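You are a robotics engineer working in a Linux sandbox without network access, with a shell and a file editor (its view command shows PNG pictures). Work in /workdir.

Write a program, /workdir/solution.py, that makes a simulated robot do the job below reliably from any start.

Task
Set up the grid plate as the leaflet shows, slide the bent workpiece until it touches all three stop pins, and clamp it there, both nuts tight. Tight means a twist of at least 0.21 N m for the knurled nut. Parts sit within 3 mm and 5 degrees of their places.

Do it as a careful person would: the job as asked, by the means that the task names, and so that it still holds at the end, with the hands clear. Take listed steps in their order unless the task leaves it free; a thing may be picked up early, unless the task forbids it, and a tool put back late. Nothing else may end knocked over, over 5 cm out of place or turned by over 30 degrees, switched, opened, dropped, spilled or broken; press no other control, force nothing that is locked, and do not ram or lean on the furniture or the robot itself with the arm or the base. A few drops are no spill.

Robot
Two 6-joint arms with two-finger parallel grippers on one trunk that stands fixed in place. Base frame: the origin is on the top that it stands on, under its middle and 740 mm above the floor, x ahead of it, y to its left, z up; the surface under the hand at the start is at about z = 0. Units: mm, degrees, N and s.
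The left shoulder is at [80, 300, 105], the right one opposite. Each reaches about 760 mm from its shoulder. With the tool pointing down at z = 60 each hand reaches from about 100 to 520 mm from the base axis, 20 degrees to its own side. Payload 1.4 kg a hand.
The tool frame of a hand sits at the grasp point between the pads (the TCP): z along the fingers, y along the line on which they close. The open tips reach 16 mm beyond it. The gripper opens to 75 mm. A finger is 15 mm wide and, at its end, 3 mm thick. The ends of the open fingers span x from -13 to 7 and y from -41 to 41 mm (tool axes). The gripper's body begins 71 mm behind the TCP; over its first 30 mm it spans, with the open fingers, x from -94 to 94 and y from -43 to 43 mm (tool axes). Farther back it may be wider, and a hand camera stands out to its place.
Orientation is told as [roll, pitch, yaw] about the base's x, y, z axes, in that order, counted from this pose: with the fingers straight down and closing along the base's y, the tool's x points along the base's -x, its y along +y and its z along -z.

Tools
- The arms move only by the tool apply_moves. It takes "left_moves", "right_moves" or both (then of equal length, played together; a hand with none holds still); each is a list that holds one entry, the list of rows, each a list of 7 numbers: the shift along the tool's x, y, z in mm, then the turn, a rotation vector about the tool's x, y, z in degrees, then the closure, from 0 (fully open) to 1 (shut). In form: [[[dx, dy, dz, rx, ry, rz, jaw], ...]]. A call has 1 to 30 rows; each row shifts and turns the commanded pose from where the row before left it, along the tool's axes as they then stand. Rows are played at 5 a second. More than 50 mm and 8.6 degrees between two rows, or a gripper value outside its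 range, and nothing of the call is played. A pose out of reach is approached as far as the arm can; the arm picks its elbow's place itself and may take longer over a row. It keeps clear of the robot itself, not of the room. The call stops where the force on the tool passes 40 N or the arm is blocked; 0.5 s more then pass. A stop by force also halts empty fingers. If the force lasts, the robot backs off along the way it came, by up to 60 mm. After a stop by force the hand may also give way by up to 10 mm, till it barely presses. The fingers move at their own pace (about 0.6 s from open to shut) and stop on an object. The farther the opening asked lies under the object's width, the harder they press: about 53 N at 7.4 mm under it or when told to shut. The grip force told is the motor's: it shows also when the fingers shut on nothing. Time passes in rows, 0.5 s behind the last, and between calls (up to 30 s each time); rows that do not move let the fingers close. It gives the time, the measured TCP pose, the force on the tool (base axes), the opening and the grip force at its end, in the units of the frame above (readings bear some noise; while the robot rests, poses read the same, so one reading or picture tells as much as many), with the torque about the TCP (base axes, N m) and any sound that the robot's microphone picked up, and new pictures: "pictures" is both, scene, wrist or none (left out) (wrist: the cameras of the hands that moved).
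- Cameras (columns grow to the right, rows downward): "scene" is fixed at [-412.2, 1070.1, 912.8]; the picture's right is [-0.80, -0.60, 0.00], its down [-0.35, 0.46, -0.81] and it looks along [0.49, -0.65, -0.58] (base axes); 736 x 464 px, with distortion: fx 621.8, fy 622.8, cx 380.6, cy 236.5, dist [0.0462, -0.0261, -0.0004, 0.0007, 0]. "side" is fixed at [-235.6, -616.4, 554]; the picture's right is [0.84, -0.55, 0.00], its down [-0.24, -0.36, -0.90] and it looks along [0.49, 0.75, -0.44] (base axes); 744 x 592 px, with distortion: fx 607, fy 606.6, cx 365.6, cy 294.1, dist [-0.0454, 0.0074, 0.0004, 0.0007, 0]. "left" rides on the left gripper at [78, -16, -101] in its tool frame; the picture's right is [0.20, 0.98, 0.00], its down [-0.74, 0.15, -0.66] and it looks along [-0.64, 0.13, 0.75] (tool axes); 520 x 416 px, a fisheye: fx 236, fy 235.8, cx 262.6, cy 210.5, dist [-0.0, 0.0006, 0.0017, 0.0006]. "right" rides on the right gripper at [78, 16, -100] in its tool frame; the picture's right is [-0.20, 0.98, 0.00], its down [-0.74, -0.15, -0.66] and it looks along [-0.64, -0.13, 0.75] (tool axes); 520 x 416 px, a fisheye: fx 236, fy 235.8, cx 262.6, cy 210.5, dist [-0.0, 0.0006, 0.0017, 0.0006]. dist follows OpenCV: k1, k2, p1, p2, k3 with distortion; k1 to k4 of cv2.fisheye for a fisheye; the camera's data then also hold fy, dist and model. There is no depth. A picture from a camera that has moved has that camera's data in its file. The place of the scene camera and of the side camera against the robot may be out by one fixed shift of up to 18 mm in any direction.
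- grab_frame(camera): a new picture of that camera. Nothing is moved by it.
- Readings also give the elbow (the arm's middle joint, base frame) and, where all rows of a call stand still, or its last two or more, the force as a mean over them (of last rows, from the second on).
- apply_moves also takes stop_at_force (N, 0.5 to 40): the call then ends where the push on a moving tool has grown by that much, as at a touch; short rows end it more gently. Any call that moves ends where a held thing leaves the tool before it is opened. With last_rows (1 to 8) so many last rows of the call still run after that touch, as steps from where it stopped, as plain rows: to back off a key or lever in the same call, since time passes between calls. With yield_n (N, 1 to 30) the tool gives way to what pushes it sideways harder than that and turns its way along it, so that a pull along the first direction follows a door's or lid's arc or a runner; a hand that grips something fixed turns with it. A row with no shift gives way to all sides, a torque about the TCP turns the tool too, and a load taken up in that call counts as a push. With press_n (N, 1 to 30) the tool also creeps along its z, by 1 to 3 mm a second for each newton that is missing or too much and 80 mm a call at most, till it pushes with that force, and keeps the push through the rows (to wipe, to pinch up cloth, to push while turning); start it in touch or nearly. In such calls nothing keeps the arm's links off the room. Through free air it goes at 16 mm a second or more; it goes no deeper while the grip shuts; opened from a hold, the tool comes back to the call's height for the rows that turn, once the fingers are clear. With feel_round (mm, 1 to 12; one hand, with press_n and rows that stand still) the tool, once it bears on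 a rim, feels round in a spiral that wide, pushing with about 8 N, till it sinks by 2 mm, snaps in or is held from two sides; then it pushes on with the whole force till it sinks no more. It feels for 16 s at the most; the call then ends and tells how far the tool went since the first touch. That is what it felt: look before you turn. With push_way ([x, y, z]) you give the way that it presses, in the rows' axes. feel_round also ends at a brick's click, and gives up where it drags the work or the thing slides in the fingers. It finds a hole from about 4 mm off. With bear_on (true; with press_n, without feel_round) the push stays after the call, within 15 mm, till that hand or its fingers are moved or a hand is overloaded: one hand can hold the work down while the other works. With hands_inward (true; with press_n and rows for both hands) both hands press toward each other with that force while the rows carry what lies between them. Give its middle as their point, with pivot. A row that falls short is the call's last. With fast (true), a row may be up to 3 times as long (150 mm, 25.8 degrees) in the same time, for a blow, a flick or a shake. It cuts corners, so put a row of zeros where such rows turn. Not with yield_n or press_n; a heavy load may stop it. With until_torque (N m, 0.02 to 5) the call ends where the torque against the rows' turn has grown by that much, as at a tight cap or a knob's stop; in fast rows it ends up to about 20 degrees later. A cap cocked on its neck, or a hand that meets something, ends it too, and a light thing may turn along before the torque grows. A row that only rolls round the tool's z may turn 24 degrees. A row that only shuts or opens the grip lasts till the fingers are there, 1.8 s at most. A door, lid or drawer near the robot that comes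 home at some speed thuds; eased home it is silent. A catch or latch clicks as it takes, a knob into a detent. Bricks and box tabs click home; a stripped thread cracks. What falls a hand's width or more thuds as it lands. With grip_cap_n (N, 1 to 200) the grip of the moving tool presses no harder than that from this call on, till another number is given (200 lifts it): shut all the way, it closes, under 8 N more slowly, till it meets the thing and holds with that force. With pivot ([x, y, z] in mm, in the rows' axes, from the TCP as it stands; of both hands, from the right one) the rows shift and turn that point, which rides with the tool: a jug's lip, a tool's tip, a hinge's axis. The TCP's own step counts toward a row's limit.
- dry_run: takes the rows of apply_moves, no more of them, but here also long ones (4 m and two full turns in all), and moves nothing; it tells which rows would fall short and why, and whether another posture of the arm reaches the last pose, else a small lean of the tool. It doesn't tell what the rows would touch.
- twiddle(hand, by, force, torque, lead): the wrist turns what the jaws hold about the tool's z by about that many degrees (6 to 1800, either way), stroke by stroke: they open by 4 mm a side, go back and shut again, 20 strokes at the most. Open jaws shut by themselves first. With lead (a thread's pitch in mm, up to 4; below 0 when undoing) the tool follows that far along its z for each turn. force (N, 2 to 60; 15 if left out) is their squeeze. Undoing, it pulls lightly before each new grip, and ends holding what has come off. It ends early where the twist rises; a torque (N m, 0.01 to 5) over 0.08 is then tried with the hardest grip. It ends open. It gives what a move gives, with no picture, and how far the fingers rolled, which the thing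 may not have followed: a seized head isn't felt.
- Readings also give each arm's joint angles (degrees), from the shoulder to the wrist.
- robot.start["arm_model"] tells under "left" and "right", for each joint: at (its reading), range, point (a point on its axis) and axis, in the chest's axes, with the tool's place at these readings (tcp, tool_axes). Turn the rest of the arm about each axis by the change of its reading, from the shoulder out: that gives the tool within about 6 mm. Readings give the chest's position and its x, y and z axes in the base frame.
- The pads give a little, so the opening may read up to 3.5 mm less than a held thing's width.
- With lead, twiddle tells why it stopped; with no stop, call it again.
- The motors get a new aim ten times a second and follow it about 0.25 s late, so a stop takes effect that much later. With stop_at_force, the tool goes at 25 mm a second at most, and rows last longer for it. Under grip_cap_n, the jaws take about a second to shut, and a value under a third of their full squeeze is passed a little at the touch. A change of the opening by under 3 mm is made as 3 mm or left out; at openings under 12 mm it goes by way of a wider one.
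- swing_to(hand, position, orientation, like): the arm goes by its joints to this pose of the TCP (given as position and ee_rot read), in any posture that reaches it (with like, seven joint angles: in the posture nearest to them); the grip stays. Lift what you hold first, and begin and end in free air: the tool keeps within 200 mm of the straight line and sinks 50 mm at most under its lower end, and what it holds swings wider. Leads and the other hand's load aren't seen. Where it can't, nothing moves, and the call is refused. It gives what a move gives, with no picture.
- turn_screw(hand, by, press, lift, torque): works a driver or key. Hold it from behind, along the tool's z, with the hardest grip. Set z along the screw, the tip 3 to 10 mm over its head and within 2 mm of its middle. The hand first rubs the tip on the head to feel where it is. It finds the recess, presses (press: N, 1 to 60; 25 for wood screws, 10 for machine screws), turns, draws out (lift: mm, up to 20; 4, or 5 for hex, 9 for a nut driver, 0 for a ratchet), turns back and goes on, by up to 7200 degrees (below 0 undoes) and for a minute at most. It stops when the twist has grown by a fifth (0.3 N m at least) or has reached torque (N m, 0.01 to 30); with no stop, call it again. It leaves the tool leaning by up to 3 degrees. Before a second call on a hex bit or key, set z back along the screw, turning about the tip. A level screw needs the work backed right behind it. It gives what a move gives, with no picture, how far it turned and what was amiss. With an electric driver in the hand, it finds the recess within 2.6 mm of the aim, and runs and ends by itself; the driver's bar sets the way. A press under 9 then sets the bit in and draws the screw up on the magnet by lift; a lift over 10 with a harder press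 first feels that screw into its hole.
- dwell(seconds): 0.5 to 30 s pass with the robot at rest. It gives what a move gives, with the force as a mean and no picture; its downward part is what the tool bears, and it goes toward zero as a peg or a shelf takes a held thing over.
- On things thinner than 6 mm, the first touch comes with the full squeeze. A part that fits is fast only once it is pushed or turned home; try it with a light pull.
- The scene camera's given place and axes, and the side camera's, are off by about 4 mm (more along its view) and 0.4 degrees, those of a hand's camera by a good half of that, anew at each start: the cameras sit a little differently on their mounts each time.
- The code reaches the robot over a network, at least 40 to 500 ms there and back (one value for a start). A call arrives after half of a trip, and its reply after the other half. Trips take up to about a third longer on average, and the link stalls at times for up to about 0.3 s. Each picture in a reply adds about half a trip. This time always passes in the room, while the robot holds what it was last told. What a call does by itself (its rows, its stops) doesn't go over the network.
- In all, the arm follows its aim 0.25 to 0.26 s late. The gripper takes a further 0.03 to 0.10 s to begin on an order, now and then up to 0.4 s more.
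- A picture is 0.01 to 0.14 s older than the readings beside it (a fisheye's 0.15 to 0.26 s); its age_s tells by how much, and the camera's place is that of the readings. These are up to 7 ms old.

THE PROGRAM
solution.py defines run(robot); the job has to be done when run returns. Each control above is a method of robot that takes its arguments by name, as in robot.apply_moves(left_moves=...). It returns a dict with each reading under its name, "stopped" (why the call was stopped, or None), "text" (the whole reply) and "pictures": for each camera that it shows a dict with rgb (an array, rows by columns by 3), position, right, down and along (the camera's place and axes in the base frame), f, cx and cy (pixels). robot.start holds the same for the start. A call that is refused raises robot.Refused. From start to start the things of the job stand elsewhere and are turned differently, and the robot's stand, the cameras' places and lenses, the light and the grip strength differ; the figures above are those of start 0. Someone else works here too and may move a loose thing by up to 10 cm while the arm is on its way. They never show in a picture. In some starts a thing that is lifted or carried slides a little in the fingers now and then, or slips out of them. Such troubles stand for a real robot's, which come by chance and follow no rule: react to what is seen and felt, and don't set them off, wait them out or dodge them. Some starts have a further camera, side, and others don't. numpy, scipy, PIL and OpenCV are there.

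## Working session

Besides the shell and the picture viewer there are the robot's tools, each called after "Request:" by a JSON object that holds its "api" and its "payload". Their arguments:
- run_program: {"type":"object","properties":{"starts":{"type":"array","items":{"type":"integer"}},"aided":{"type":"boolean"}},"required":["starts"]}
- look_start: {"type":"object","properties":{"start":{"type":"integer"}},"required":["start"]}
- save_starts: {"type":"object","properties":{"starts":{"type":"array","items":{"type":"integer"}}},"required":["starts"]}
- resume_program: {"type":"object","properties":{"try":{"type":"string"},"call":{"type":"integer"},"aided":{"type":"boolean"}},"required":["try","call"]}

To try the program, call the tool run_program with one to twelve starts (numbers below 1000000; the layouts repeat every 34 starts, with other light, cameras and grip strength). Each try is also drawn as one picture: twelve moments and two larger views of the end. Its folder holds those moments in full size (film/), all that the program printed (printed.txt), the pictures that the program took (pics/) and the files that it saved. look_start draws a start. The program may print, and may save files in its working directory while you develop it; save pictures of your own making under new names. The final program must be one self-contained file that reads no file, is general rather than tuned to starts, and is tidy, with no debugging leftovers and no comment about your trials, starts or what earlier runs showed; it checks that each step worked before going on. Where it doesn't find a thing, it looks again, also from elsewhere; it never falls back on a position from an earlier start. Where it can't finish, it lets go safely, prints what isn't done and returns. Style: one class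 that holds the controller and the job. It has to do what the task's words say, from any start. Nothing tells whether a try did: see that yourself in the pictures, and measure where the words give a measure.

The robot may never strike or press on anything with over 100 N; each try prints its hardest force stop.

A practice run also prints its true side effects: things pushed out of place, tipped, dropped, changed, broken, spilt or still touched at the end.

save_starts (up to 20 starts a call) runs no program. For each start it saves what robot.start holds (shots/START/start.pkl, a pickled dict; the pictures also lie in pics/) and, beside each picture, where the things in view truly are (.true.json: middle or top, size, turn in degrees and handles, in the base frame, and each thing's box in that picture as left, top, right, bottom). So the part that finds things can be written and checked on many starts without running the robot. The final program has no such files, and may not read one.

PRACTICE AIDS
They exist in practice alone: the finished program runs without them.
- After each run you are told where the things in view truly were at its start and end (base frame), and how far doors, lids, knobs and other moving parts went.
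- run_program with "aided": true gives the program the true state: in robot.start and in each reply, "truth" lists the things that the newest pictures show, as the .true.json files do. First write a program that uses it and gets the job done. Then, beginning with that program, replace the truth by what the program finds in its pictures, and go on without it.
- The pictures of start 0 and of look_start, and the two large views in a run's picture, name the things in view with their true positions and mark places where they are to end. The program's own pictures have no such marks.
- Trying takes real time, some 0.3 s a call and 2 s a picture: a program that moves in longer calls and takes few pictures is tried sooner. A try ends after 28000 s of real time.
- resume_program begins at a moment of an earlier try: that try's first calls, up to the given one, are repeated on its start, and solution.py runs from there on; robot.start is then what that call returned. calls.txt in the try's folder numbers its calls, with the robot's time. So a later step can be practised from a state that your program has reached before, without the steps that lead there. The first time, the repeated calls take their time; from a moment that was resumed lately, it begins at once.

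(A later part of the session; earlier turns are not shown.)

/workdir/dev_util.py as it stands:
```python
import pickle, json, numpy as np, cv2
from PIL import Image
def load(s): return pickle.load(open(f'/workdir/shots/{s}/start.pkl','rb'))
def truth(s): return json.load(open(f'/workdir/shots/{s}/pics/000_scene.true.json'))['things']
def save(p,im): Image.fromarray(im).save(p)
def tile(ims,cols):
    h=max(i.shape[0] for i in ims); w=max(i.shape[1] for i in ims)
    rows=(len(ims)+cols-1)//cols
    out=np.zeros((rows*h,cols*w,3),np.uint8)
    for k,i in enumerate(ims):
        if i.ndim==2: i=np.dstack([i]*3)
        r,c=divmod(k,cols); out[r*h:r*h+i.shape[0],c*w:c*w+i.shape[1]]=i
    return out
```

View /workdir/tmp/a.png

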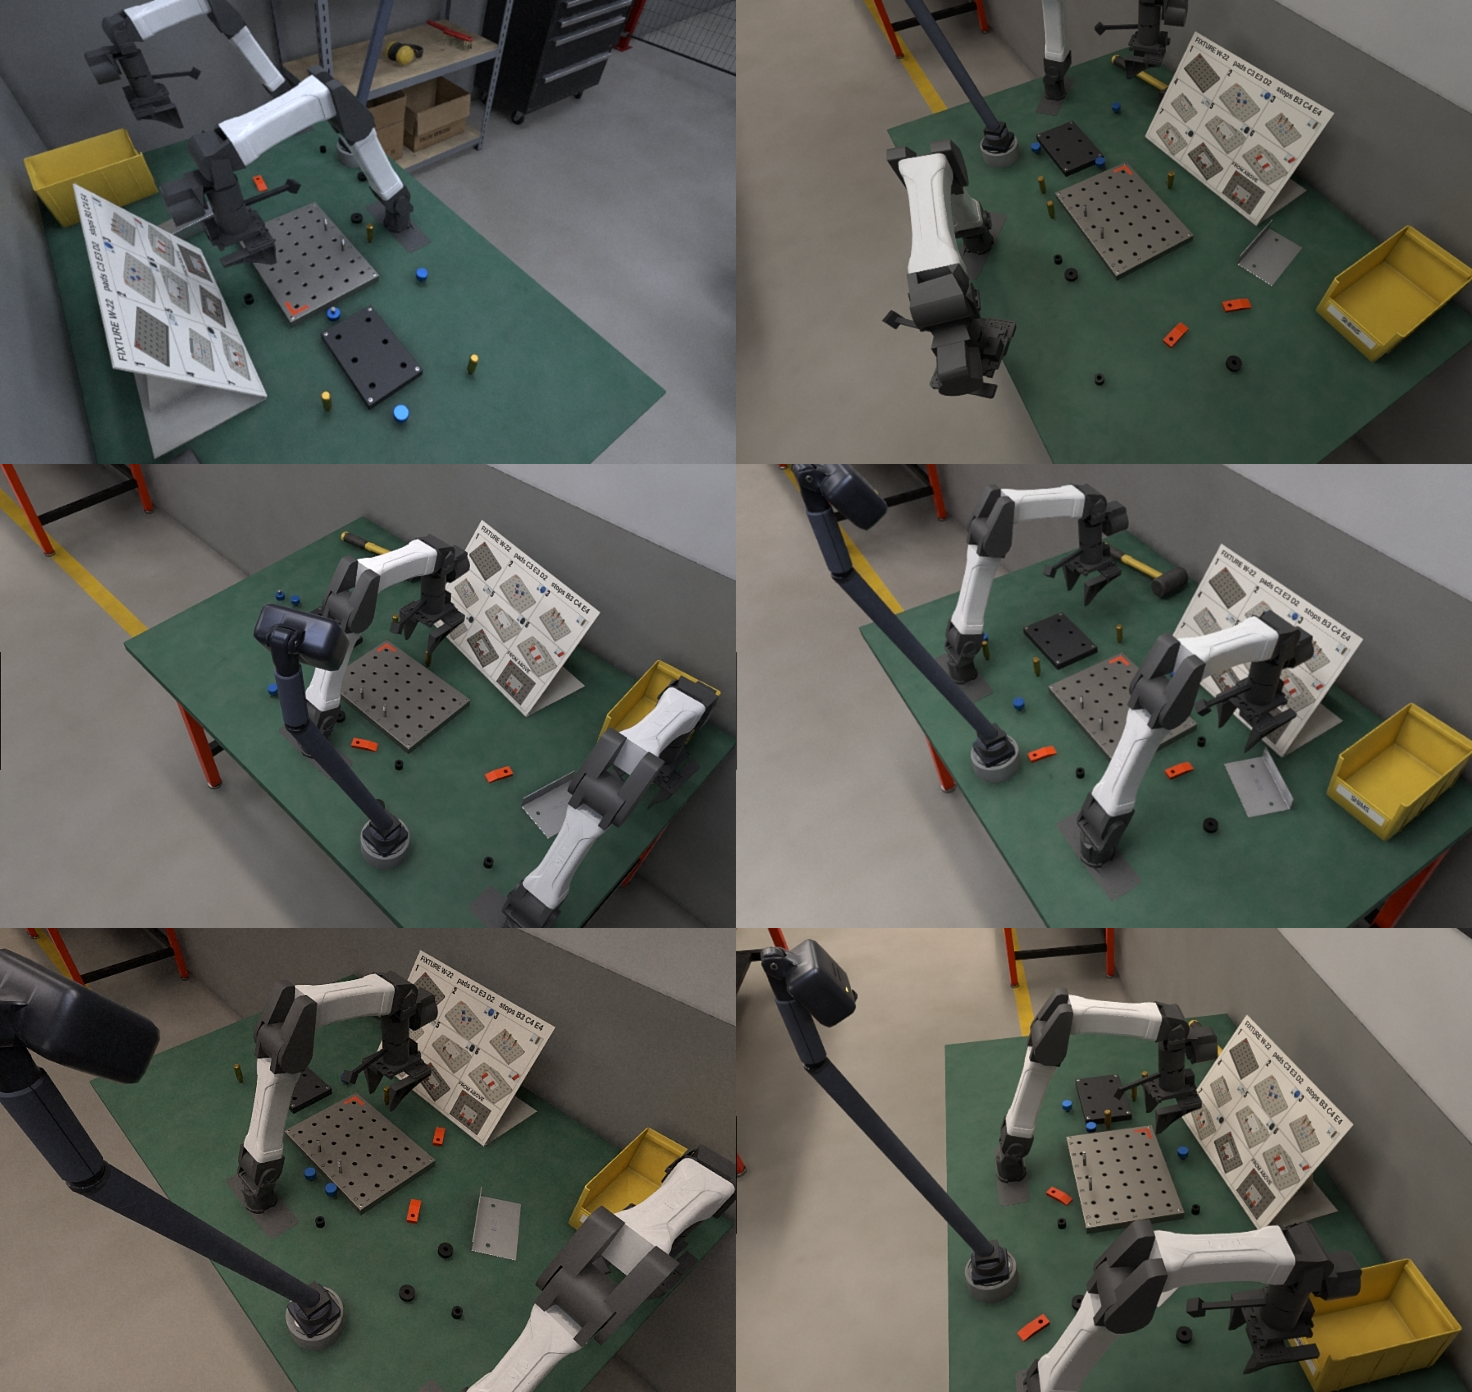

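View /workdir/tmp/b.png

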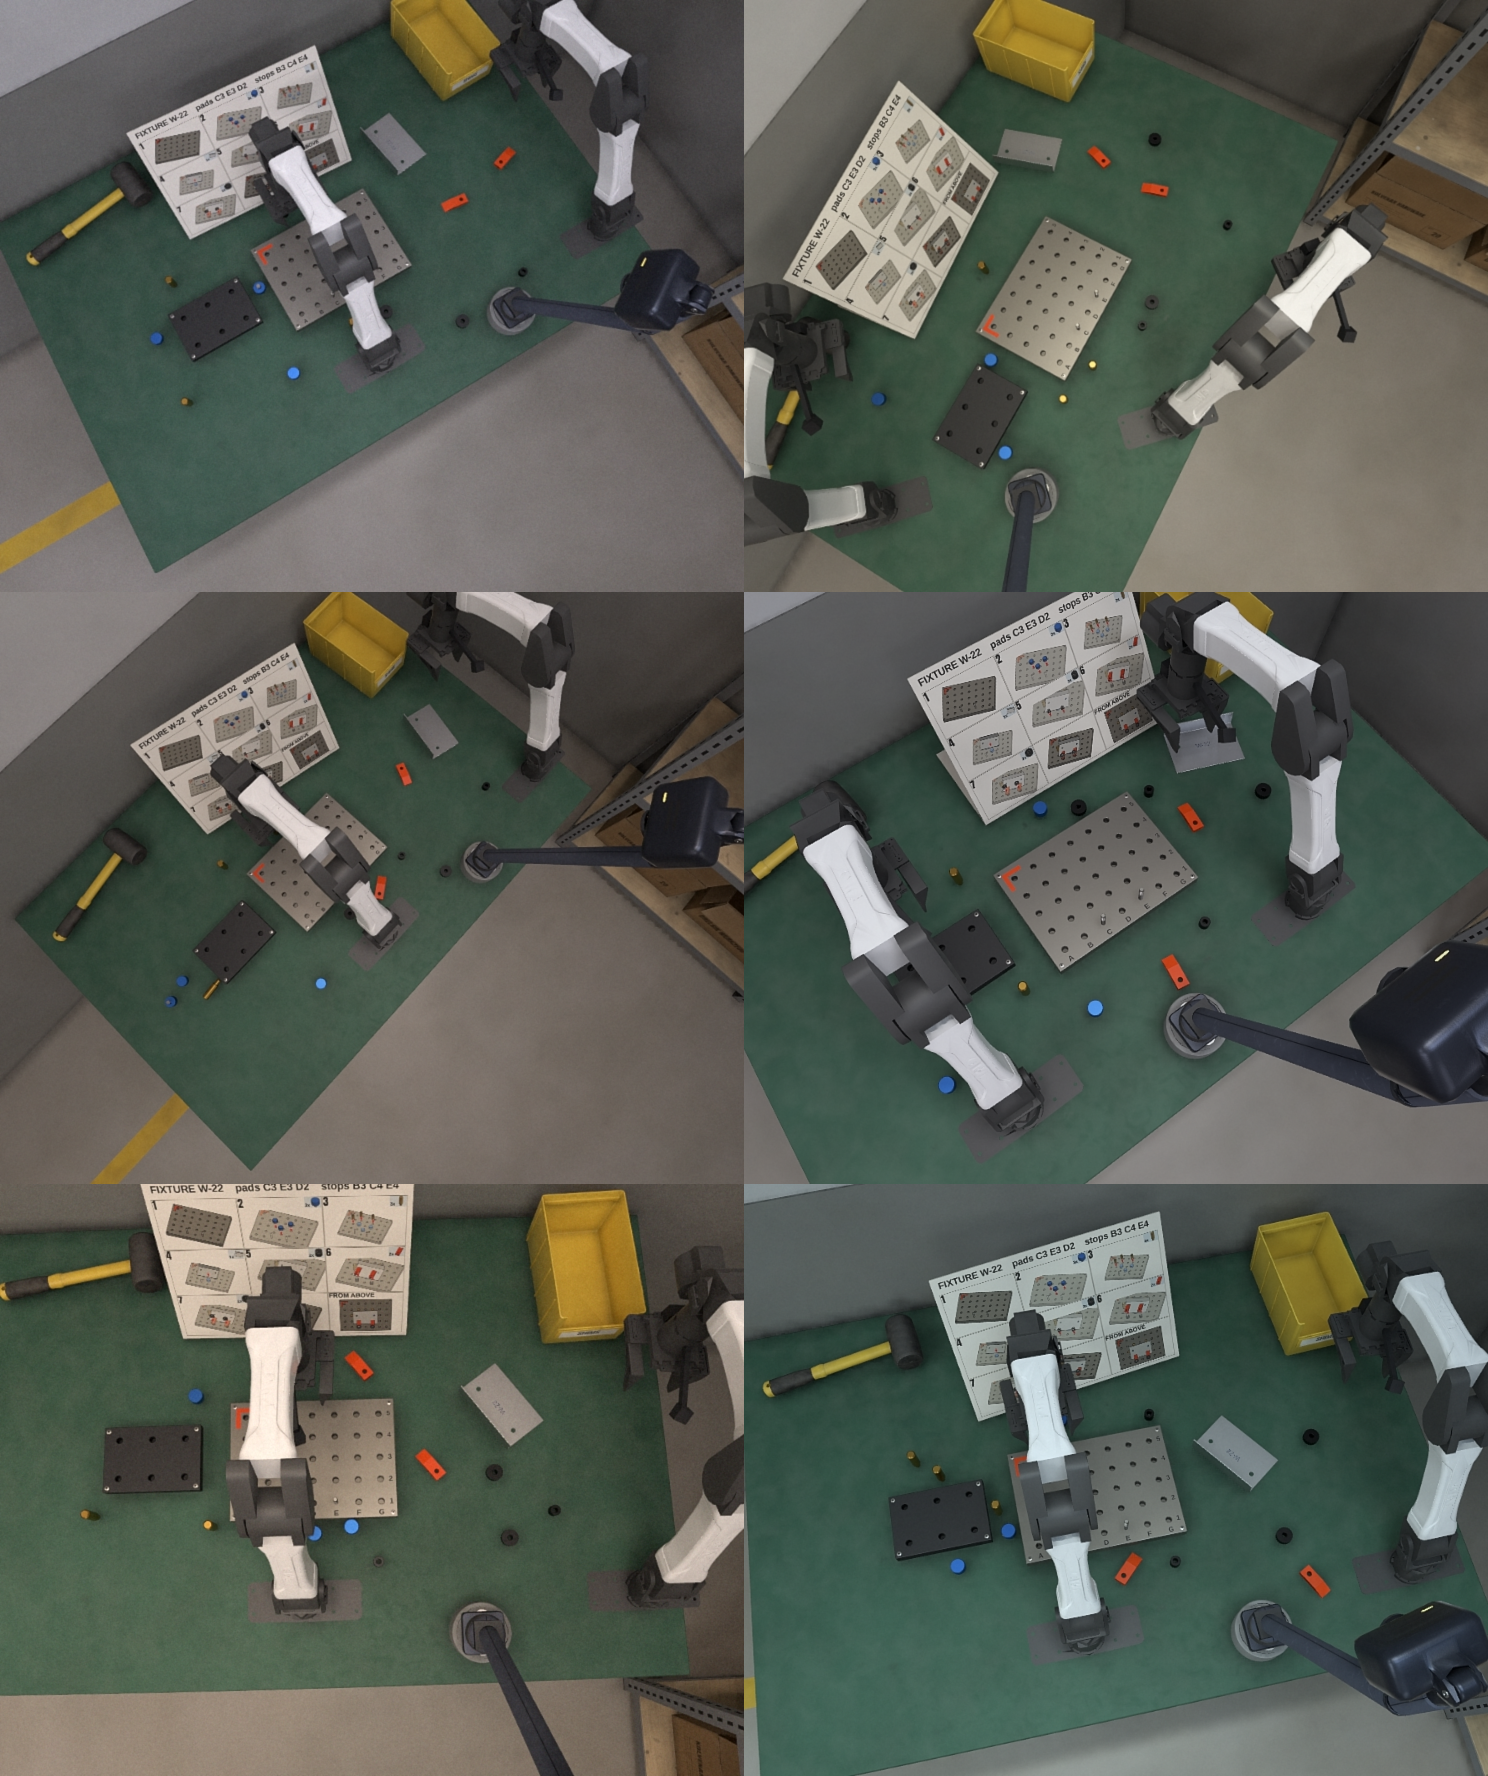

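```bash
cd /workdir; python3 -c "
from dev_util import *
ab={'rest pad':'pad','stop pin':'pin','bent steel workpiece':'WP','spacer sleeve':'slv','clamp strap':'str','knurled nut':'nut','leaflet':'LF','parts bin':'bin','rubber mallet':'mal'}
for s in range(34):
    T=truth(s)
    print(s,' '.join(f\"{ab.get(t['name'],t['name'])}({t['centre'][0]:.0f},{t['centre'][1]:.0f}\"+(f\",y{t['yaw']:.0f}\" if t['name'] in('bent steel workpiece','leaflet') else '')+(f\",T{t['tilt']}z{t['foot_top_z']}\" if t['tilt'] else '')+')' for t in T))
"
```

```text
0 pad(460,477) pad(392,191) pad(393,279) pin(277,598) pin(181,339) pin(431,413) WP(395,-64,y-92) slv(84,55) str(328,-189) slv(101,182) str(177,-117) nut(303,-60) nut(56,130) LF(571,192,y-94) bin(590,-320) mal(630,620)
1 pad(343,701) pad(333,452,T180z[0.0, 29.0]) pad(123,479) pin(183,704) pin(438,615) pin(152,315) WP(487,9,y8) slv(462,317) str(284,-36) slv(63,-78) str(320,-200) nut(36,102) nut(141,236) LF(605,321,y-93) bin(640,-220)
2 pad(91,30) pad(279,14) pad(267,255) pin(205,-184) pin(474,-18) pin(157,-109) WP(736,-181,y62) slv(259,-308) str(670,-333) slv(422,-559) str(553,-431) nut(302,-343) nut(672,-470) mal(325,424) LF(597,107,y-39)
3 pad(331,783,T180z[0.0, 29.0]) pad(343,724) pad(90,495) pin(474,453) pin(279,691,T90z[-2.0, 17.0]) pin(442,298) WP(338,-193,y-14) slv(161,122) str(146,220) slv(124,-171) str(307,-49) nut(156,322) nut(51,76) LF(624,199,y-102) bin(640,-220)
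4 pad(480,-14) pad(118,116) pad(154,375) pin(210,193) pin(135,318) pin(448,183) WP(419,-359,y-111) slv(131,-127) str(93,-33) slv(399,-206) str(311,-238) nut(446,-76) nut(272,-383) LF(614,-127,y-90) mal(680,420) bin(640,-520)
5 pad(432,491) pad(176,279) pad(186,214) pin(465,361) pin(218,672) pin(194,459) WP(403,-67,y36) slv(124,169) str(488,192) slv(205,-149) str(296,69) nut(277,-45) nut(159,-65) LF(645,311,y-91) bin(640,-220)
6 pad(268,399) pad(222,498) pad(467,266) pin(441,550) pin(402,507) pin(313,412) WP(339,-48,y36) slv(154,115) str(160,200) slv(449,96) str(67,-123) nut(159,-90) nut(338,-197) LF(631,228,y-82) bin(640,-270) mal(680,670)
7 pad(413,243,T180z[0.0, 29.0]) pad(58,-68) pad(348,420) pin(161,112) pin(431,-71) pin(429,86) WP(264,-356,y135) slv(134,58) str(456,-389) slv(145,-492) str(-20,-212) nut(118,-149) nut(57,-458) LF(590,-119,y-91) mal(630,370) bin(590,-570)
8 pad(440,343) pad(192,370) pad(434,92) pin(410,401) pin(235,475) pin(136,206) WP(472,-234,y-27) slv(441,-76) str(282,-217) slv(147,-232) str(366,-357) nut(139,153) nut(270,-117) LF(605,88,y-79) bin(640,-420) mal(680,520)
9 pad(277,362) pad(134,297,T180z[0.0, 29.0]) pad(432,219) pin(474,308) pin(232,420) pin(475,515) WP(139,-86,y82) slv(386,-233) str(260,-41) slv(494,-211) str(296,-105) nut(414,-90) nut(255,-177) bin(640,-320) LF(606,43,y-90) mal(680,620)
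10 pad(436,401) pad(142,181) pad(136,387) pin(404,305) pin(201,308,T90z[-3.0, 19.0]) pin(132,257) WP(418,-220,y-117) slv(197,-311) str(276,-95) slv(457,11) str(201,-185) nut(156,96) nut(137,-110) bin(640,-370) LF(641,137,y-83) mal(680,570)
11 pad(41,69) pad(508,-69) pad(378,40) pin(158,221) pin(346,73) pin(183,-118) WP(349,-401,y-69) slv(604,-226) str(664,-272) slv(735,-387) str(621,-344) nut(596,-472) nut(251,-280) mal(325,424) LF(593,81,y-55)
12 pad(270,220) pad(166,338) pad(283,624) pin(113,456) pin(440,595) pin(134,205,T90z[-3.0, 19.0]) WP(449,-74,y-95) slv(340,-151) str(100,39) slv(472,237) str(182,-274) nut(196,-49) nut(102,-76) bin(640,-320) LF(637,141,y-90) mal(680,620)
13 pad(113,572) pad(249,610) pad(134,160) pin(424,499) pin(152,307) pin(344,368) WP(448,-72,y-1) slv(130,232) str(445,39) slv(321,-19) str(400,-281) nut(321,-127) nut(451,-168) LF(617,216,y-89) bin(640,-320) mal(680,620)
14 pad(342,268) pad(142,244) pad(198,249) pin(150,415) pin(465,63) pin(431,231) WP(306,-329,y-88) slv(161,-214) str(383,-160) slv(145,95) str(137,-10) nut(167,-296) nut(301,-131) bin(640,-420) LF(620,97,y-81) mal(680,520)
15 pad(497,188) pad(377,55,T90z[-3.0, 28.0]) pad(469,246) pin(151,221) pin(233,265) pin(186,169) WP(429,-405,y-155) slv(457,-223) str(109,-416) slv(458,-107) str(214,-349) nut(151,-151) nut(280,-377) LF(625,-89,y-93) mal(680,320) bin(640,-620)
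16 pad(433,348) pad(243,462) pad(371,624,T180z[0.0, 29.0]) pin(196,399) pin(389,411) pin(197,481) WP(416,-237,y115) slv(169,308) str(132,-197) slv(276,-65) str(98,-68) nut(377,-21) nut(127,87) LF(595,166,y-82) bin(640,-320) mal(680,620)
17 pad(226,222) pad(128,-52) pad(481,56) pin(349,172) pin(166,330) pin(162,175) WP(423,-427,y-58) slv(346,-270) str(269,-356) slv(450,-283) str(118,-391) nut(230,-444) nut(494,-85) mal(680,420) bin(640,-520) LF(643,7,y-89)
18 pad(369,305) pad(404,110,T180z[0.0, 29.0]) pad(202,234) pin(146,178) pin(112,23) pin(458,-50) WP(441,-477,y99) slv(217,-517) str(263,-454) slv(286,-566) str(373,-318) nut(153,-111) nut(179,-206) LF(594,-79,y-88) mal(680,320) bin(640,-620)
19 pad(270,120) pad(133,387) pad(144,83) pin(475,229) pin(98,112) pin(188,454) WP(380,-177,y-173) slv(198,-213) str(110,-165) slv(266,-137) str(353,-308) nut(151,-300) nut(281,-282) bin(640,-420) mal(680,520) LF(617,16,y-88)
20 pad(140,253) pad(401,533) pad(135,334) pin(293,300,T90z[-2.0, 17.0]) pin(427,183) pin(217,373) WP(400,-125,y-87) slv(110,207) str(254,-98) slv(239,-254) str(350,-242) nut(142,57) nut(131,-231) LF(605,134,y-87) bin(640,-370) mal(680,570)
21 pad(340,425) pad(404,206) pad(222,146) pin(117,160) pin(490,149) pin(388,145) WP(345,-322,y-101) slv(421,-474) str(259,-459) slv(162,-124) str(217,-322) nut(459,-44) nut(491,-237) mal(680,420) bin(640,-520) LF(640,30,y-90)
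22 pad(148,246) pad(149,336) pad(438,7) pin(338,240) pin(222,330) pin(159,128) WP(512,-350,y-148) slv(397,-453) str(47,-438) slv(443,-106) str(138,-445) nut(258,-312) nut(48,-153) mal(630,370) LF(580,-44,y-91) bin(590,-570)
23 pad(108,499) pad(154,378) pad(491,320) pin(467,480) pin(172,301,T90z[-3.0, 19.0]) pin(183,479) WP(325,-39,y13) slv(333,51) str(127,214) slv(215,-202) str(400,83) nut(372,-207) nut(98,140) LF(636,277,y-94) bin(640,-220)
24 pad(273,246) pad(453,-68) pad(417,54) pin(217,247) pin(167,7) pin(503,55) WP(455,-468,y-72) slv(80,-492) str(295,-618) slv(147,-98) str(111,-378) nut(275,-540) nut(147,-239) LF(646,-238,y-90) mal(680,220)
25 pad(137,-1) pad(133,89) pad(458,-63) pin(306,-45,T64z[-4.0, 37.0]) pin(347,196) pin(503,-151) WP(413,-487,y54) slv(172,-663) str(372,-643) slv(487,-324) str(303,-657) nut(249,-412) nut(173,-516) LF(643,-277,y-92) mal(680,220)
26 pad(167,149) pad(245,353) pad(467,332) pin(483,287) pin(126,48) pin(188,483) WP(481,-268,y11) slv(435,-109) str(236,-103) slv(147,-5) str(265,-321) nut(157,-137) nut(256,-227) bin(640,-420) mal(680,520) LF(634,36,y-95)
27 pad(138,208) pad(543,168) pad(180,137) pin(393,214) pin(465,55) pin(483,119) WP(369,-405,y10) slv(371,-498) str(155,-220) slv(113,-83) str(238,-343) nut(403,-238) nut(100,57) LF(607,-102,y-91) mal(680,420) bin(640,-520)
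28 pad(260,365) pad(234,587) pad(479,266,T180z[0.0, 29.0]) pin(327,588) pin(148,436) pin(435,367) WP(448,-121,y60) slv(170,344) str(320,-209) slv(338,-275) str(277,-124) nut(79,-72) nut(146,231) LF(630,218,y-98) bin(640,-320) mal(680,620)
29 pad(411,327) pad(464,23,T90z[-3.0, 28.0]) pad(124,-30) pin(80,153,T90z[-3.0, 19.0]) pin(452,213) pin(161,203) WP(339,-268,y-92) slv(244,-398) str(380,-419) slv(445,-69) str(181,-242) nut(186,-300) nut(82,-93) LF(594,-64,y-84) mal(680,420) bin(640,-520)
30 pad(453,470) pad(94,424) pad(157,293) pin(128,530) pin(206,474) pin(481,221) WP(385,29,y154) slv(118,42) str(141,182) slv(387,-115) str(434,-220) nut(243,-63) nut(174,18) LF(611,310,y-90) bin(640,-220)
31 pad(143,235,T180z[0.0, 29.0]) pad(428,476) pad(468,363) pin(472,189) pin(481,411) pin(147,349) WP(485,-134,y7) slv(154,-109) str(239,-34) slv(173,-11) str(305,-136) nut(105,180) nut(334,-212) LF(620,191,y-91) bin(640,-320) mal(680,620)
32 pad(382,713) pad(194,631) pad(234,525) pin(476,490) pin(123,463) pin(125,368) WP(404,-96,y94) slv(271,-161) str(226,-6) slv(83,33) str(100,143) nut(165,264) nut(103,-132) LF(619,272,y-85) bin(640,-220)
33 pad(395,534) pad(399,745) pad(445,476) pin(155,429) pin(427,270) pin(120,479) WP(411,-2,y-102) slv(76,149) str(268,-72) slv(533,-25) str(192,-191) nut(351,-183) nut(168,7) LF(618,257,y-84) bin(640,-220)
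```

Request:
{"api": "look_start", "payload": {"start": 4}}

```text
t: 0.0
left_position: [396.2, 296.0, 112.2]
left_ee_rot: [-0.3, 1.2, 0.1]
left_wrist_force: [-0.1, -0.2, 0.1]
left_wrist_torque: [-0.03, -0.01, 0.01]
left_width: 75.0
left_gripper_force: 0.0
left_joint angles: [0.5, 25.3, 0.0, 76.7, 79.2, 89.7, 0.6]
left_elbow: [192.9, 299.0, 343.9]
right_position: [396.3, -295.3, 119.3]
right_ee_rot: [0.4, 2.0, -0.1]
right_wrist_force: [0.3, -0.3, -0.2]
right_wrist_torque: [0.02, -0.02, -0.01]
right_width: 75.0
right_gripper_force: 0.1
right_joint angles: [0.5, 26.3, 0.0, 73.8, 81.9, 89.5, 0.6]
right_elbow: [196.9, -299.1, 342.0]
chest position: [0.0, -0.0, 105.0]
chest axes: [[1.0, 0.0, 0.0], [0.0, 1.0, 0.0], [0.0, 0.0, 1.0]]
pictures: runs/003_start4/pics/000_scene.png, runs/003_start4/pics/000_right.png, runs/003_start4/pics/000_left.png, runs/003_start4/pics/000_side.png
```

```bash
cd /workdir; python3 -c "
from dev_util import *
ims=[load(s)['pictures']['side']['rgb'] for s in [7,9,10,11,15,25]]
save('tmp/b.png',tile(ims,2))
"
```

```text
(no output)
```

View /workdir/tmp/b.png

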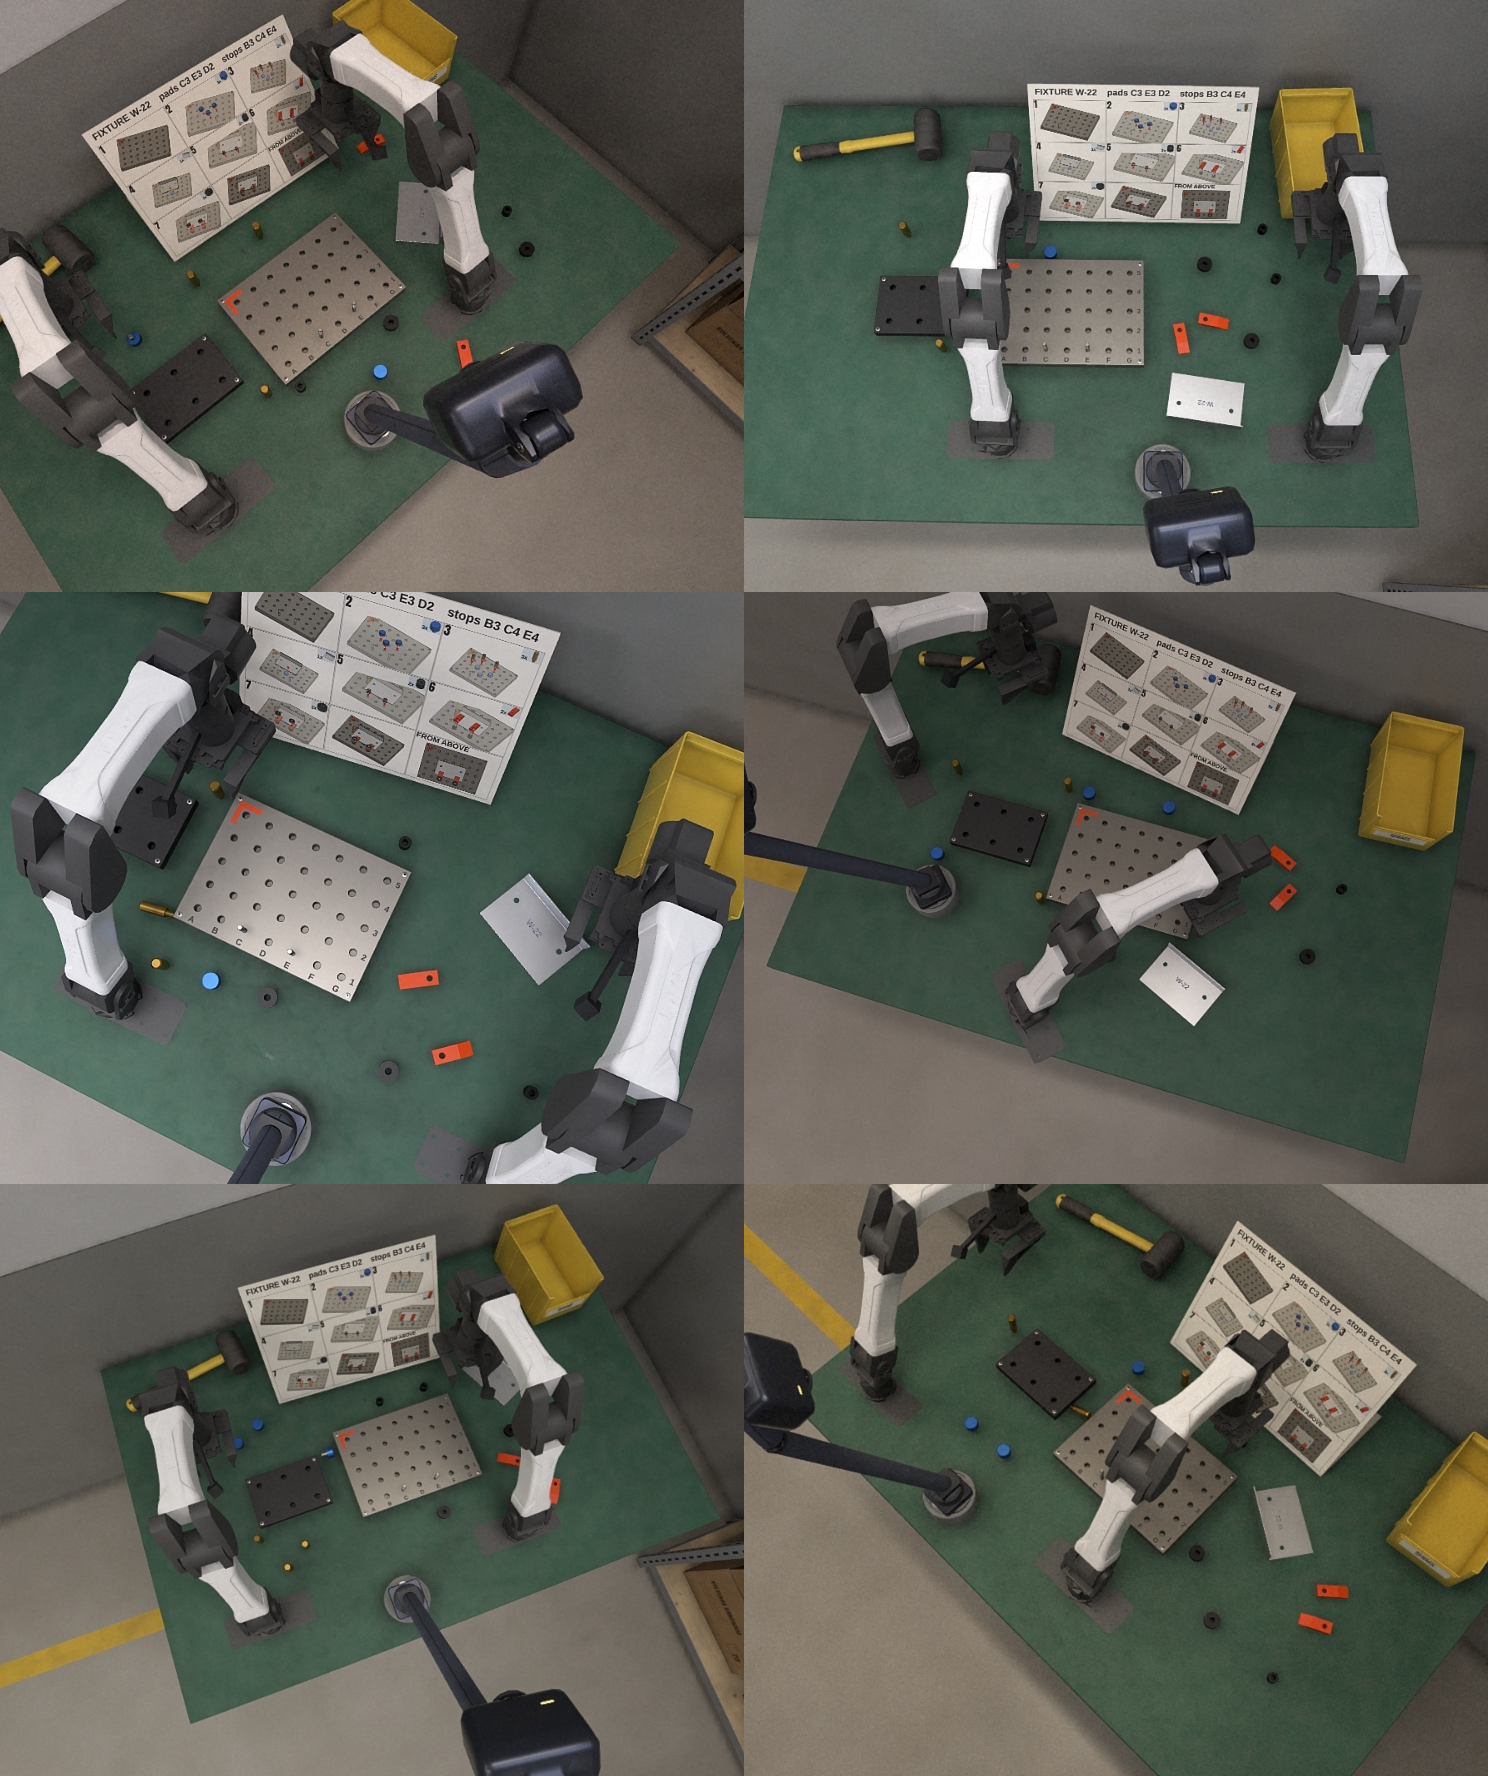

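```bash
cd /workdir; cat > kin.py <<'E'
import numpy as np
from scipy.spatial.transform import Rotation as Rot
R0=np.diag([-1.,1,-1])
def rpy(r,p,y): return Rot.from_euler('xyz',[r,p,y],degrees=True).as_matrix()@R0
def rodr(ax,a):
    K=np.array([[0,-ax[2],ax[1]],[ax[2],0,-ax[0]],[-ax[1],ax[0],0]])
    return np.eye(3)+np.sin(a)*K+(1-np.cos(a))*K@K
class Kin:
    def __init__(s,m,chest):
        s.at=np.array(m['at']); s.rng=np.array(m['range']); s.pt=np.array(m['point'])+chest
        s.ax=np.array(m['axis']); n=np.linalg.norm(s.ax,axis=1); s.ax[n>0]/=n[n>0,None]
        s.tcp=np.array(m['tcp'])+chest; U,_,V=np.linalg.svd(np.array(m['tool_axes']).T); s.R=U@V
        s.idx=[i for i in range(7) if n[i]>0]
    def fk(s,q,full=False):
        R=np.eye(3); t=np.zeros(3); P=[];A=[]
        for i in s.idx:
            P.append(R@s.pt[i]+t); A.append(R@s.ax[i])
            Ri=rodr(s.ax[i],np.radians(q[i]-s.at[i]))
            t=t+R@(s.pt[i]-Ri@s.pt[i]); R=R@Ri
        if full: return R@s.tcp+t,R@s.R,np.array(P),np.array(A)
        return R@s.tcp+t,R@s.R
    def ik(s,p,R,q0=None):
        q=np.array(s.at if q0 is None else q0,float)
        for it in range(60):
            pp,RR,P,A=s.fk(q,True)
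            e=np.r_[p-pp,200*Rot.from_matrix(R@RR.T).as_rotvec()]
            if np.linalg.norm(e)<0.05: break
            J=np.vstack([np.cross(A,pp-P).T,200*A.T])
            d=np.degrees(np.linalg.solve(J.T@J+25*np.eye(6),J.T@e))
            d*=min(1,20/np.abs(d).max())
            q[s.idx]+=d; q=np.clip(q,s.rng[:,0],s.rng[:,1])
        return q,np.linalg.norm(e)
E
python3 -c "
from dev_util import *
from kin import *
d=load(0); k=Kin(d['arm_model']['left'],np.array(d['chest position']))
q=np.array([0,0,0,90,90,90,0.]); p,R,P,A=k.fk(q,True); print(p.round(2));print(R.round(4));print(P.round(2));print(A.round(4))
k2=Kin(d['arm_model']['right'],np.array(d['chest position']))
p,R,P,A=k2.fk(q,True); print(p.round(2));print(R.round(4));print(P.round(2));print(A.round(4))
for z in (15,60,130,200):
  for pitch in (30,15,0,-15,-30,-45,-60,-75,-90):
    for yaw in (0,90):
      ok=[]
      q=None
      for r in range(20,800,10):
        R=Rot.from_euler('y',pitch,degrees=True).as_matrix()@rpy(0,0,yaw)
        q,e=k.ik(np.array([60+r,300,z]),R)
        if e<0.5: ok.append(r)
      print(z,pitch,yaw,(ok[0],ok[-1],len(ok)) if ok else None,end=' | ')
    print()
"

```

```text
[280.95 300.09 188.51]
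[[-1. -0.  0.]
 [-0.  1. -0.]
 [-0. -0. -1.]]
[[ 60.   300.1   63.9 ]
 [ 80.   300.07 104.8 ]
 [ 79.93 300.06 368.86]
 [324.92 300.05 428.87]
 [364.44 300.08 354.86]
 [324.93 300.07 319.52]]
[[ 0.  0. -1.]
 [-0.  1.  0.]
 [-0.  1.  0.]
 [-0.  1.  0.]
 [ 1.  0.  0.]
 [-0.  0.  1.]]
[ 281.01 -299.92  188.57]
[[-1.e+00 -1.e-04 -1.e-04]
 [-1.e-04  1.e+00 -1.e-04]
 [ 1.e-04 -1.e-04 -1.e+00]]
[[  60.   -299.9    63.9 ]
 [  80.   -299.87  104.8 ]
 [  80.03 -299.9   368.8 ]
 [ 325.02 -299.9   428.83]
 [ 364.49 -299.92  354.79]
 [ 325.04 -299.92  319.58]]
[[ 0.e+00  0.e+00  1.e+00]
 [-1.e-04  1.e+00  0.e+00]
 [-1.e-04  1.e+00 -0.e+00]
 [-1.e-04  1.e+00  0.e+00]
 [-1.e+00 -1.e-04  1.e-04]
 [-1.e-04 -1.e-04 -1.e+00]]
15 30 0 (20, 290, 28) | 15 30 90 (20, 310, 30) | 
15 15 0 (20, 380, 37) | 15 15 90 (20, 420, 41) | 
15 0 0 (20, 460, 45) | 15 0 90 (20, 500, 49) | 
15 -15 0 (20, 530, 52) | 15 -15 90 (20, 570, 56) | 
15 -30 0 (60, 590, 54) | 15 -30 90 (20, 640, 63) | 
15 -45 0 (130, 660, 54) | 15 -45 90 (50, 690, 65) | 
15 -60 0 (260, 710, 46) | 15 -60 90 (80, 740, 49) | 
15 -75 0 (330, 750, 43) | 15 -75 90 (100, 760, 43) | 
15 -90 0 (510, 770, 27) | 15 -90 90 (100, 760, 26) | 
60 30 0 (20, 240, 23) | 60 30 90 (20, 240, 23) | 
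60 15 0 (20, 350, 34) | 60 15 90 (20, 370, 36) | 
60 0 0 (20, 440, 43) | 60 0 90 (20, 480, 47) | 
60 -15 0 (20, 510, 50) | 60 -15 90 (50, 560, 52) | 
60 -30 0 (30, 580, 56) | 60 -30 90 (80, 620, 55) | 
60 -45 0 (100, 650, 56) | 60 -45 90 (110, 680, 58) | 
60 -60 0 (180, 710, 54) | 60 -60 90 (80, 730, 60) | 
60 -75 0 (310, 750, 45) | 60 -75 90 (100, 760, 50) | 
60 -90 0 (440, 770, 34) | 60 -90 90 (100, 770, 34) | 
130 30 0 None | 130 30 90 None | 
130 15 0 (130, 210, 9) | 130 15 90 None | 
130 0 0 (70, 370, 31) | 130 0 90 (110, 410, 31) | 
130 -15 0 (60, 470, 42) | 130 -15 90 (90, 520, 44) | 
130 -30 0 (50, 550, 51) | 130 -30 90 (100, 590, 50) | 
130 -45 0 (40, 620, 59) | 130 -45 90 (130, 660, 54) | 
130 -60 0 (130, 680, 56) | 130 -60 90 (150, 720, 58) | 
130 -75 0 (200, 740, 55) | 130 -75 90 (160, 750, 57) | 
130 -90 0 (310, 770, 47) | 130 -90 90 (340, 770, 44) | 
200 30 0 None | 200 30 90 None | 
200 15 0 None | 200 15 90 None | 
200 0 0 None | 200 0 90 None | 
200 -15 0 (130, 400, 28) | 200 -15 90 (160, 450, 30) | 
200 -30 0 (80, 500, 43) | 200 -30 90 (130, 550, 43) | 
200 -45 0 (50, 580, 54) | 200 -45 90 (140, 630, 50) | 
200 -60 0 (30, 650, 63) | 200 -60 90 (150, 690, 55) | 
200 -75 0 (150, 710, 57) | 200 -75 90 (170, 740, 58) | 
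200 -90 0 (220, 750, 54) | 200 -90 90 (220, 760, 55) | 
```

```bash
cd /workdir; cat > exp_base.py <<'E'
import numpy as np, pickle
from scipy.spatial.transform import Rotation as Rot
R0=np.diag([-1.,1,-1])
def rpy(r,p,y): return Rot.from_euler('xyz',[r,p,y],degrees=True).as_matrix()@R0
def torpy(R): return Rot.from_matrix(R@R0).as_euler('xyz',degrees=True)
class X:
    def __init__(s,robot):
        s.r=robot; s.last=robot.start; s.jaw={'left':0,'right':0}; s.n=0
        s.cmd={h:s.meas(h) for h in ('left','right')}
    def meas(s,h): return np.array(s.last[h+'_position'],float), rpy(*s.last[h+'_ee_rot'])
    def rows(s,h,p,R,step=30,astep=7,jaw=None):
        p0,Ra=s.cmd[h]; rv=Rot.from_matrix(Ra.T@R).as_rotvec(degrees=True)
        n=int(max(1,np.ceil(np.linalg.norm(p-p0)/step),np.ceil(np.linalg.norm(rv)/astep)))
        if jaw is not None: s.jaw[h]=jaw
        out=[]
        for i in range(n):
            Ri=Ra@Rot.from_rotvec(rv*i/n,degrees=True).as_matrix()
            out.append([*(Ri.T@(p-p0)/n),*(rv/n),s.jaw[h]])
        return [[float(v) for v in r] for r in out]
    def go(s,h,p,R,pic=None,step=30,jaw=None,still=0,**kw):
        p=np.array(p,float); rows=s.rows(h,p,R,step,jaw=jaw)+[[0]*6+[s.jaw[h]]]*still
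        while rows:
            a,rows=rows[:30],rows[30:]
            s.last=s.r.apply_moves(**{h+'_moves':[a]},pictures=(pic if pic and not rows else 'none'),**kw)
        s.cmd[h]=(p,R); s.show(h); 
        if pic: s.keep()
        return s.last
    def keep(s):
        pickle.dump({k:v for k,v in s.last.items()},open(f'rep{s.n:03d}.pkl','wb')); s.n+=1
    def show(s,h):
        p,R=s.meas(h); pc,Rc=s.cmd[h]; L=s.last
        print(f"t{L['t']:.1f} {h} cmd {pc.round(1)} {torpy(Rc).round(1)} err {(p-pc).round(1)} {Rot.from_matrix(R@Rc.T).as_rotvec(degrees=True).round(1)} F {L[h+'_wrist_force']} w {L[h+'_width']} q {L[h+'_joint angles']} stop {L['stopped']}")
E
cat exp_base.py > solution.py; cat >> solution.py <<'E'
def run(robot):
    x=X(robot)
    r=robot.apply_moves(left_moves=[[[0,0,0,0,0,0,0]]*3],pictures='none'); print(r['text']); x.last=r; x.show('left')
    print(robot.dry_run(left_moves=[[[0,0,0,0,0,0,0]]]))
    x.go('left',[330,295,150],rpy(0,-10,0))
    x.go('left',[400,300,260],rpy(0,-45,0),pic='wrist'); print(x.last['text'])
    x.go('left',[470,320,270],rpy(0,-30,0),pic='wrist')
    x.go('left',[470,200,270],rpy(0,-30,0),pic='wrist')
    x.go('left',[470,90,270],rpy(0,-30,0),pic='wrist')
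    x.go('left',[430,90,170],rpy(0,-15,0),pic='wrist')
    x.go('left',[430,200,170],rpy(0,-15,0),pic='wrist')
    x.go('left',[430,310,170],rpy(0,-15,0),pic='wrist')
    x.go('left',[300,200,130],rpy(0,0,0),pic='wrist')
    x.go('left',[260,200,90],rpy(0,0,0),pic='both')
    x.go('left',[260,200,90],rpy(0,0,0),pic='wrist',jaw=1,still=5)
    x.go('left',[260,200,90],rpy(0,0,0),pic='wrist',jaw=0.7,still=5)
    x.go('left',[260,200,120],rpy(0,0,0),jaw=0)
    x.go('left',[400,413,120],rpy(0,0,0),pic='wrist')
    x.go('left',[420,413,60],rpy(0,-20,0),pic='wrist')
    x.go('left',[400,413,120],rpy(0,0,0))
E
```

```text
(no output)
```

Request:
{"api": "run_program", "payload": {"starts": [0], "aided": true}}

```text
start 0: the program ran to its end; ended at 26 s after 18 calls; force stops 0; side effects: none; picture: runs/004_start0/film.png
truly, at the start (base frame, mm): rest pad middle [460.0, 477.0, 15.0], turned -156.0 degrees; rest pad middle [392.0, 191.0, 15.0], turned 142.0 degrees; rest pad middle [393.0, 279.0, 15.0], turned 138.0 degrees; stop pin middle [277.0, 598.0, 28.0], turned -51.0 degrees; stop pin middle [181.0, 339.0, 28.0], turned 46.0 degrees; stop pin middle [431.0, 413.0, 28.0], turned 0.0 degrees; bent steel workpiece middle [395.0, -64.0, 17.0], turned -92.0 degrees; spacer sleeve middle [84.0, 55.0, 9.0], turned -154.0 degrees; clamp strap middle [328.0, -189.0, 5.0], turned 97.0 degrees; spacer sleeve middle [101.0, 182.0, 9.0], turned 32.0 degrees; clamp strap middle [177.0, -117.0, 5.0], turned 48.0 degrees; knurled nut middle [303.0, -60.0, 9.0], turned 98.0 degrees; knurled nut middle [56.0, 130.0, 9.0], turned 21.0 degrees; leaflet middle [571.0, 192.0, 133.0], turned -94.0 degrees; parts bin middle [590.0, -320.0, 63.0], turned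 -87.0 degrees; rubber mallet middle [630.0, 620.0, 29.0], turned -82.0 degrees
truly, at the end (base frame, mm): rest pad middle [460.0, 477.0, 15.0], turned -156.0 degrees; rest pad middle [392.0, 191.0, 15.0], turned 142.0 degrees; rest pad middle [393.0, 279.0, 15.0], turned 138.0 degrees; stop pin middle [277.0, 598.0, 28.0], turned -51.0 degrees; stop pin middle [181.0, 339.0, 28.0], turned 46.0 degrees; stop pin middle [431.0, 413.0, 28.0], turned 0.0 degrees; bent steel workpiece middle [395.0, -64.0, 17.0], turned -92.0 degrees; spacer sleeve middle [84.0, 55.0, 9.0], turned -154.0 degrees; clamp strap middle [328.0, -189.0, 5.0], turned 97.0 degrees; spacer sleeve middle [101.0, 182.0, 9.0], turned 32.0 degrees; clamp strap middle [177.0, -117.0, 5.0], turned 48.0 degrees; knurled nut middle [303.0, -60.0, 9.0], turned 98.0 degrees; knurled nut middle [56.0, 130.0, 9.0], turned 21.0 degrees; parts bin middle [590.0, -320.0, 63.0], turned -87.0 degrees; rubber mallet middle [630.0, 620.0, 29.0], turned -82.0 degrees; leaflet middle [571.0, 192.0, 133.0], turned -94.0 degrees
.2]
left joints allow a turn about the tool's z of: [120.0, -120.0]
chest position: [-0.0, 0.1, 104.8]
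chest axes: [[1.0, 0.0, 0.0], [0.0, 1.0, 0.0], [0.0, 0.0, 1.0]]
t5.7 left cmd [470. 320. 270.] [  0. -30.   0.] err [ 0.4 -1.7  3.5] [ 0.  -0.9  0.2] F [-7.0, -1.6, -6.0] w 75.1 q [-2.9, 23.9, 0.0, 41.7, 83.5, 88.6, -2.3] stop None
t7.1 left cmd [470. 200. 270.] [  0. -30.   0.] err [-2.   0.1  2.4] [-0.3 -0.5 -0.6] F [-5.3, 2.7, -4.9] w 75.1 q [15.2, 29.1, 0.0, 33.3, 87.8, 97.0, 12.8] stop None
t8.0 left cmd [470.  90. 270.] [  0. -30.   0.] err [ -2.7 101.9   0.2] [-0.3 -0.2 -0.5] F [-1.0, 1.0, -0.8] w 75.1 q [16.5, 29.8, 0.0, 32.7, 88.2, 97.7, 14.0] stop None
t9.4 left cmd [430.  90. 170.] [  0. -15.   0.] err [  0.6 101.9  -4.8] [ 0.5 -0.  -0.3] F [8.6, -2.5, 4.7] w 75.1 q [16.5, 22.9, 0.0, 67.0, 75.8, 94.6, 15.5] stop None
t10.8 left cmd [430. 200. 170.] [  0. -15.   0.] err [ -0.3 101.2  -6.1] [0.2 0.4 0.5] F [2.5, -0.1, -0.3] w 75.1 q [-0.1, 18.8, 0.0, 72.9, 73.7, 90.3, 0.2] stop None
t12.3 left cmd [430. 310. 170.] [  0. -15.   0.] err [ -1.5 100.9  -1.1] [ 0.3 -0.3  0.4] F [-8.7, -2.8, -4.9] w 75.1 q [-16.7, 22.3, 0.0, 67.0, 76.0, 86.0, -15.8] stop None
t14.1 left cmd [300. 200. 130.] [0. 0. 0.] err [  4.5 101.8  -3. ] [-0.7 -0.7 -0.1] F [0.5, 1.8, 0.2] w 75.1 q [-0.7, 2.9, 0.0, 101.1, 75.3, 89.3, -0.9] stop None
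t15.2 left cmd [260. 200.  90.] [0. 0. 0.] err [ 2.8 99.9 -2.1] [-0.7 -0.1 -0.3] F [4.1, 0.9, 2.1] w 75.1 q [-0.4, -4.9, 0.0, 117.7, 67.1, 89.3, -0.7] stop None
t17.4 left cmd [260. 200.  90.] [0. 0. 0.] err [ 2.  99.9 -2.4] [-0.5 -0.1 -0. ] F [2.4, -0.6, 0.6] w 0.0 q [-0.3, -5.1, 0.0, 118.0, 67.0, 89.5, -0.3] stop None
t19.5 left cmd [260. 200.  90.] [0. 0. 0.] err [  1.9 100.   -2.5] [-0.5 -0.1  0.1] F [3.5, 0.8, 1.0] w 22.0 q [-0.4, -5.1, 0.0, 118.0, 67.0, 89.5, -0.3] stop None
t20.8 left cmd [260. 200. 120.] [0. 0. 0.] err [ -0.6 100.2  -7.4] [-0.3  0.6  0. ] F [-1.1, 0.9, -1.2] w 75.1 q [-0.3, -5.7, 0.0, 112.9, 73.4, 89.7, -0.3] stop None
t23.4 left cmd [400. 413. 120.] [0. 0. 0.] err [-0.2 98.5  0. ] [ 0.4 -0.3  0.3] F [0.6, -0.3, -0.1] w 75.1 q [-28.8, 40.0, 0.0, 51.5, 88.0, 90.2, -28.5] stop None
t24.7 left cmd [420. 413.  60.] [  0. -20.   0.] err [  2.8 101.3  -6.4] [-0.2  0.5  0.1] F [5.6, 2.5, 2.6] w 75.1 q [-31.6, 27.1, 0.0, 86.8, 49.5, 79.8, -29.9] stop None
t25.9 left cmd [400. 413. 120.] [0. 0. 0.] err [ -1.6 100.4  -1.7] [-0.4 -0.8 -0.1] F [-8.0, -4.6, -4.8] w 75.1 q [-29.5, 39.8, 0.0, 52.3, 87.5, 89.3, -29.6] stop None
```

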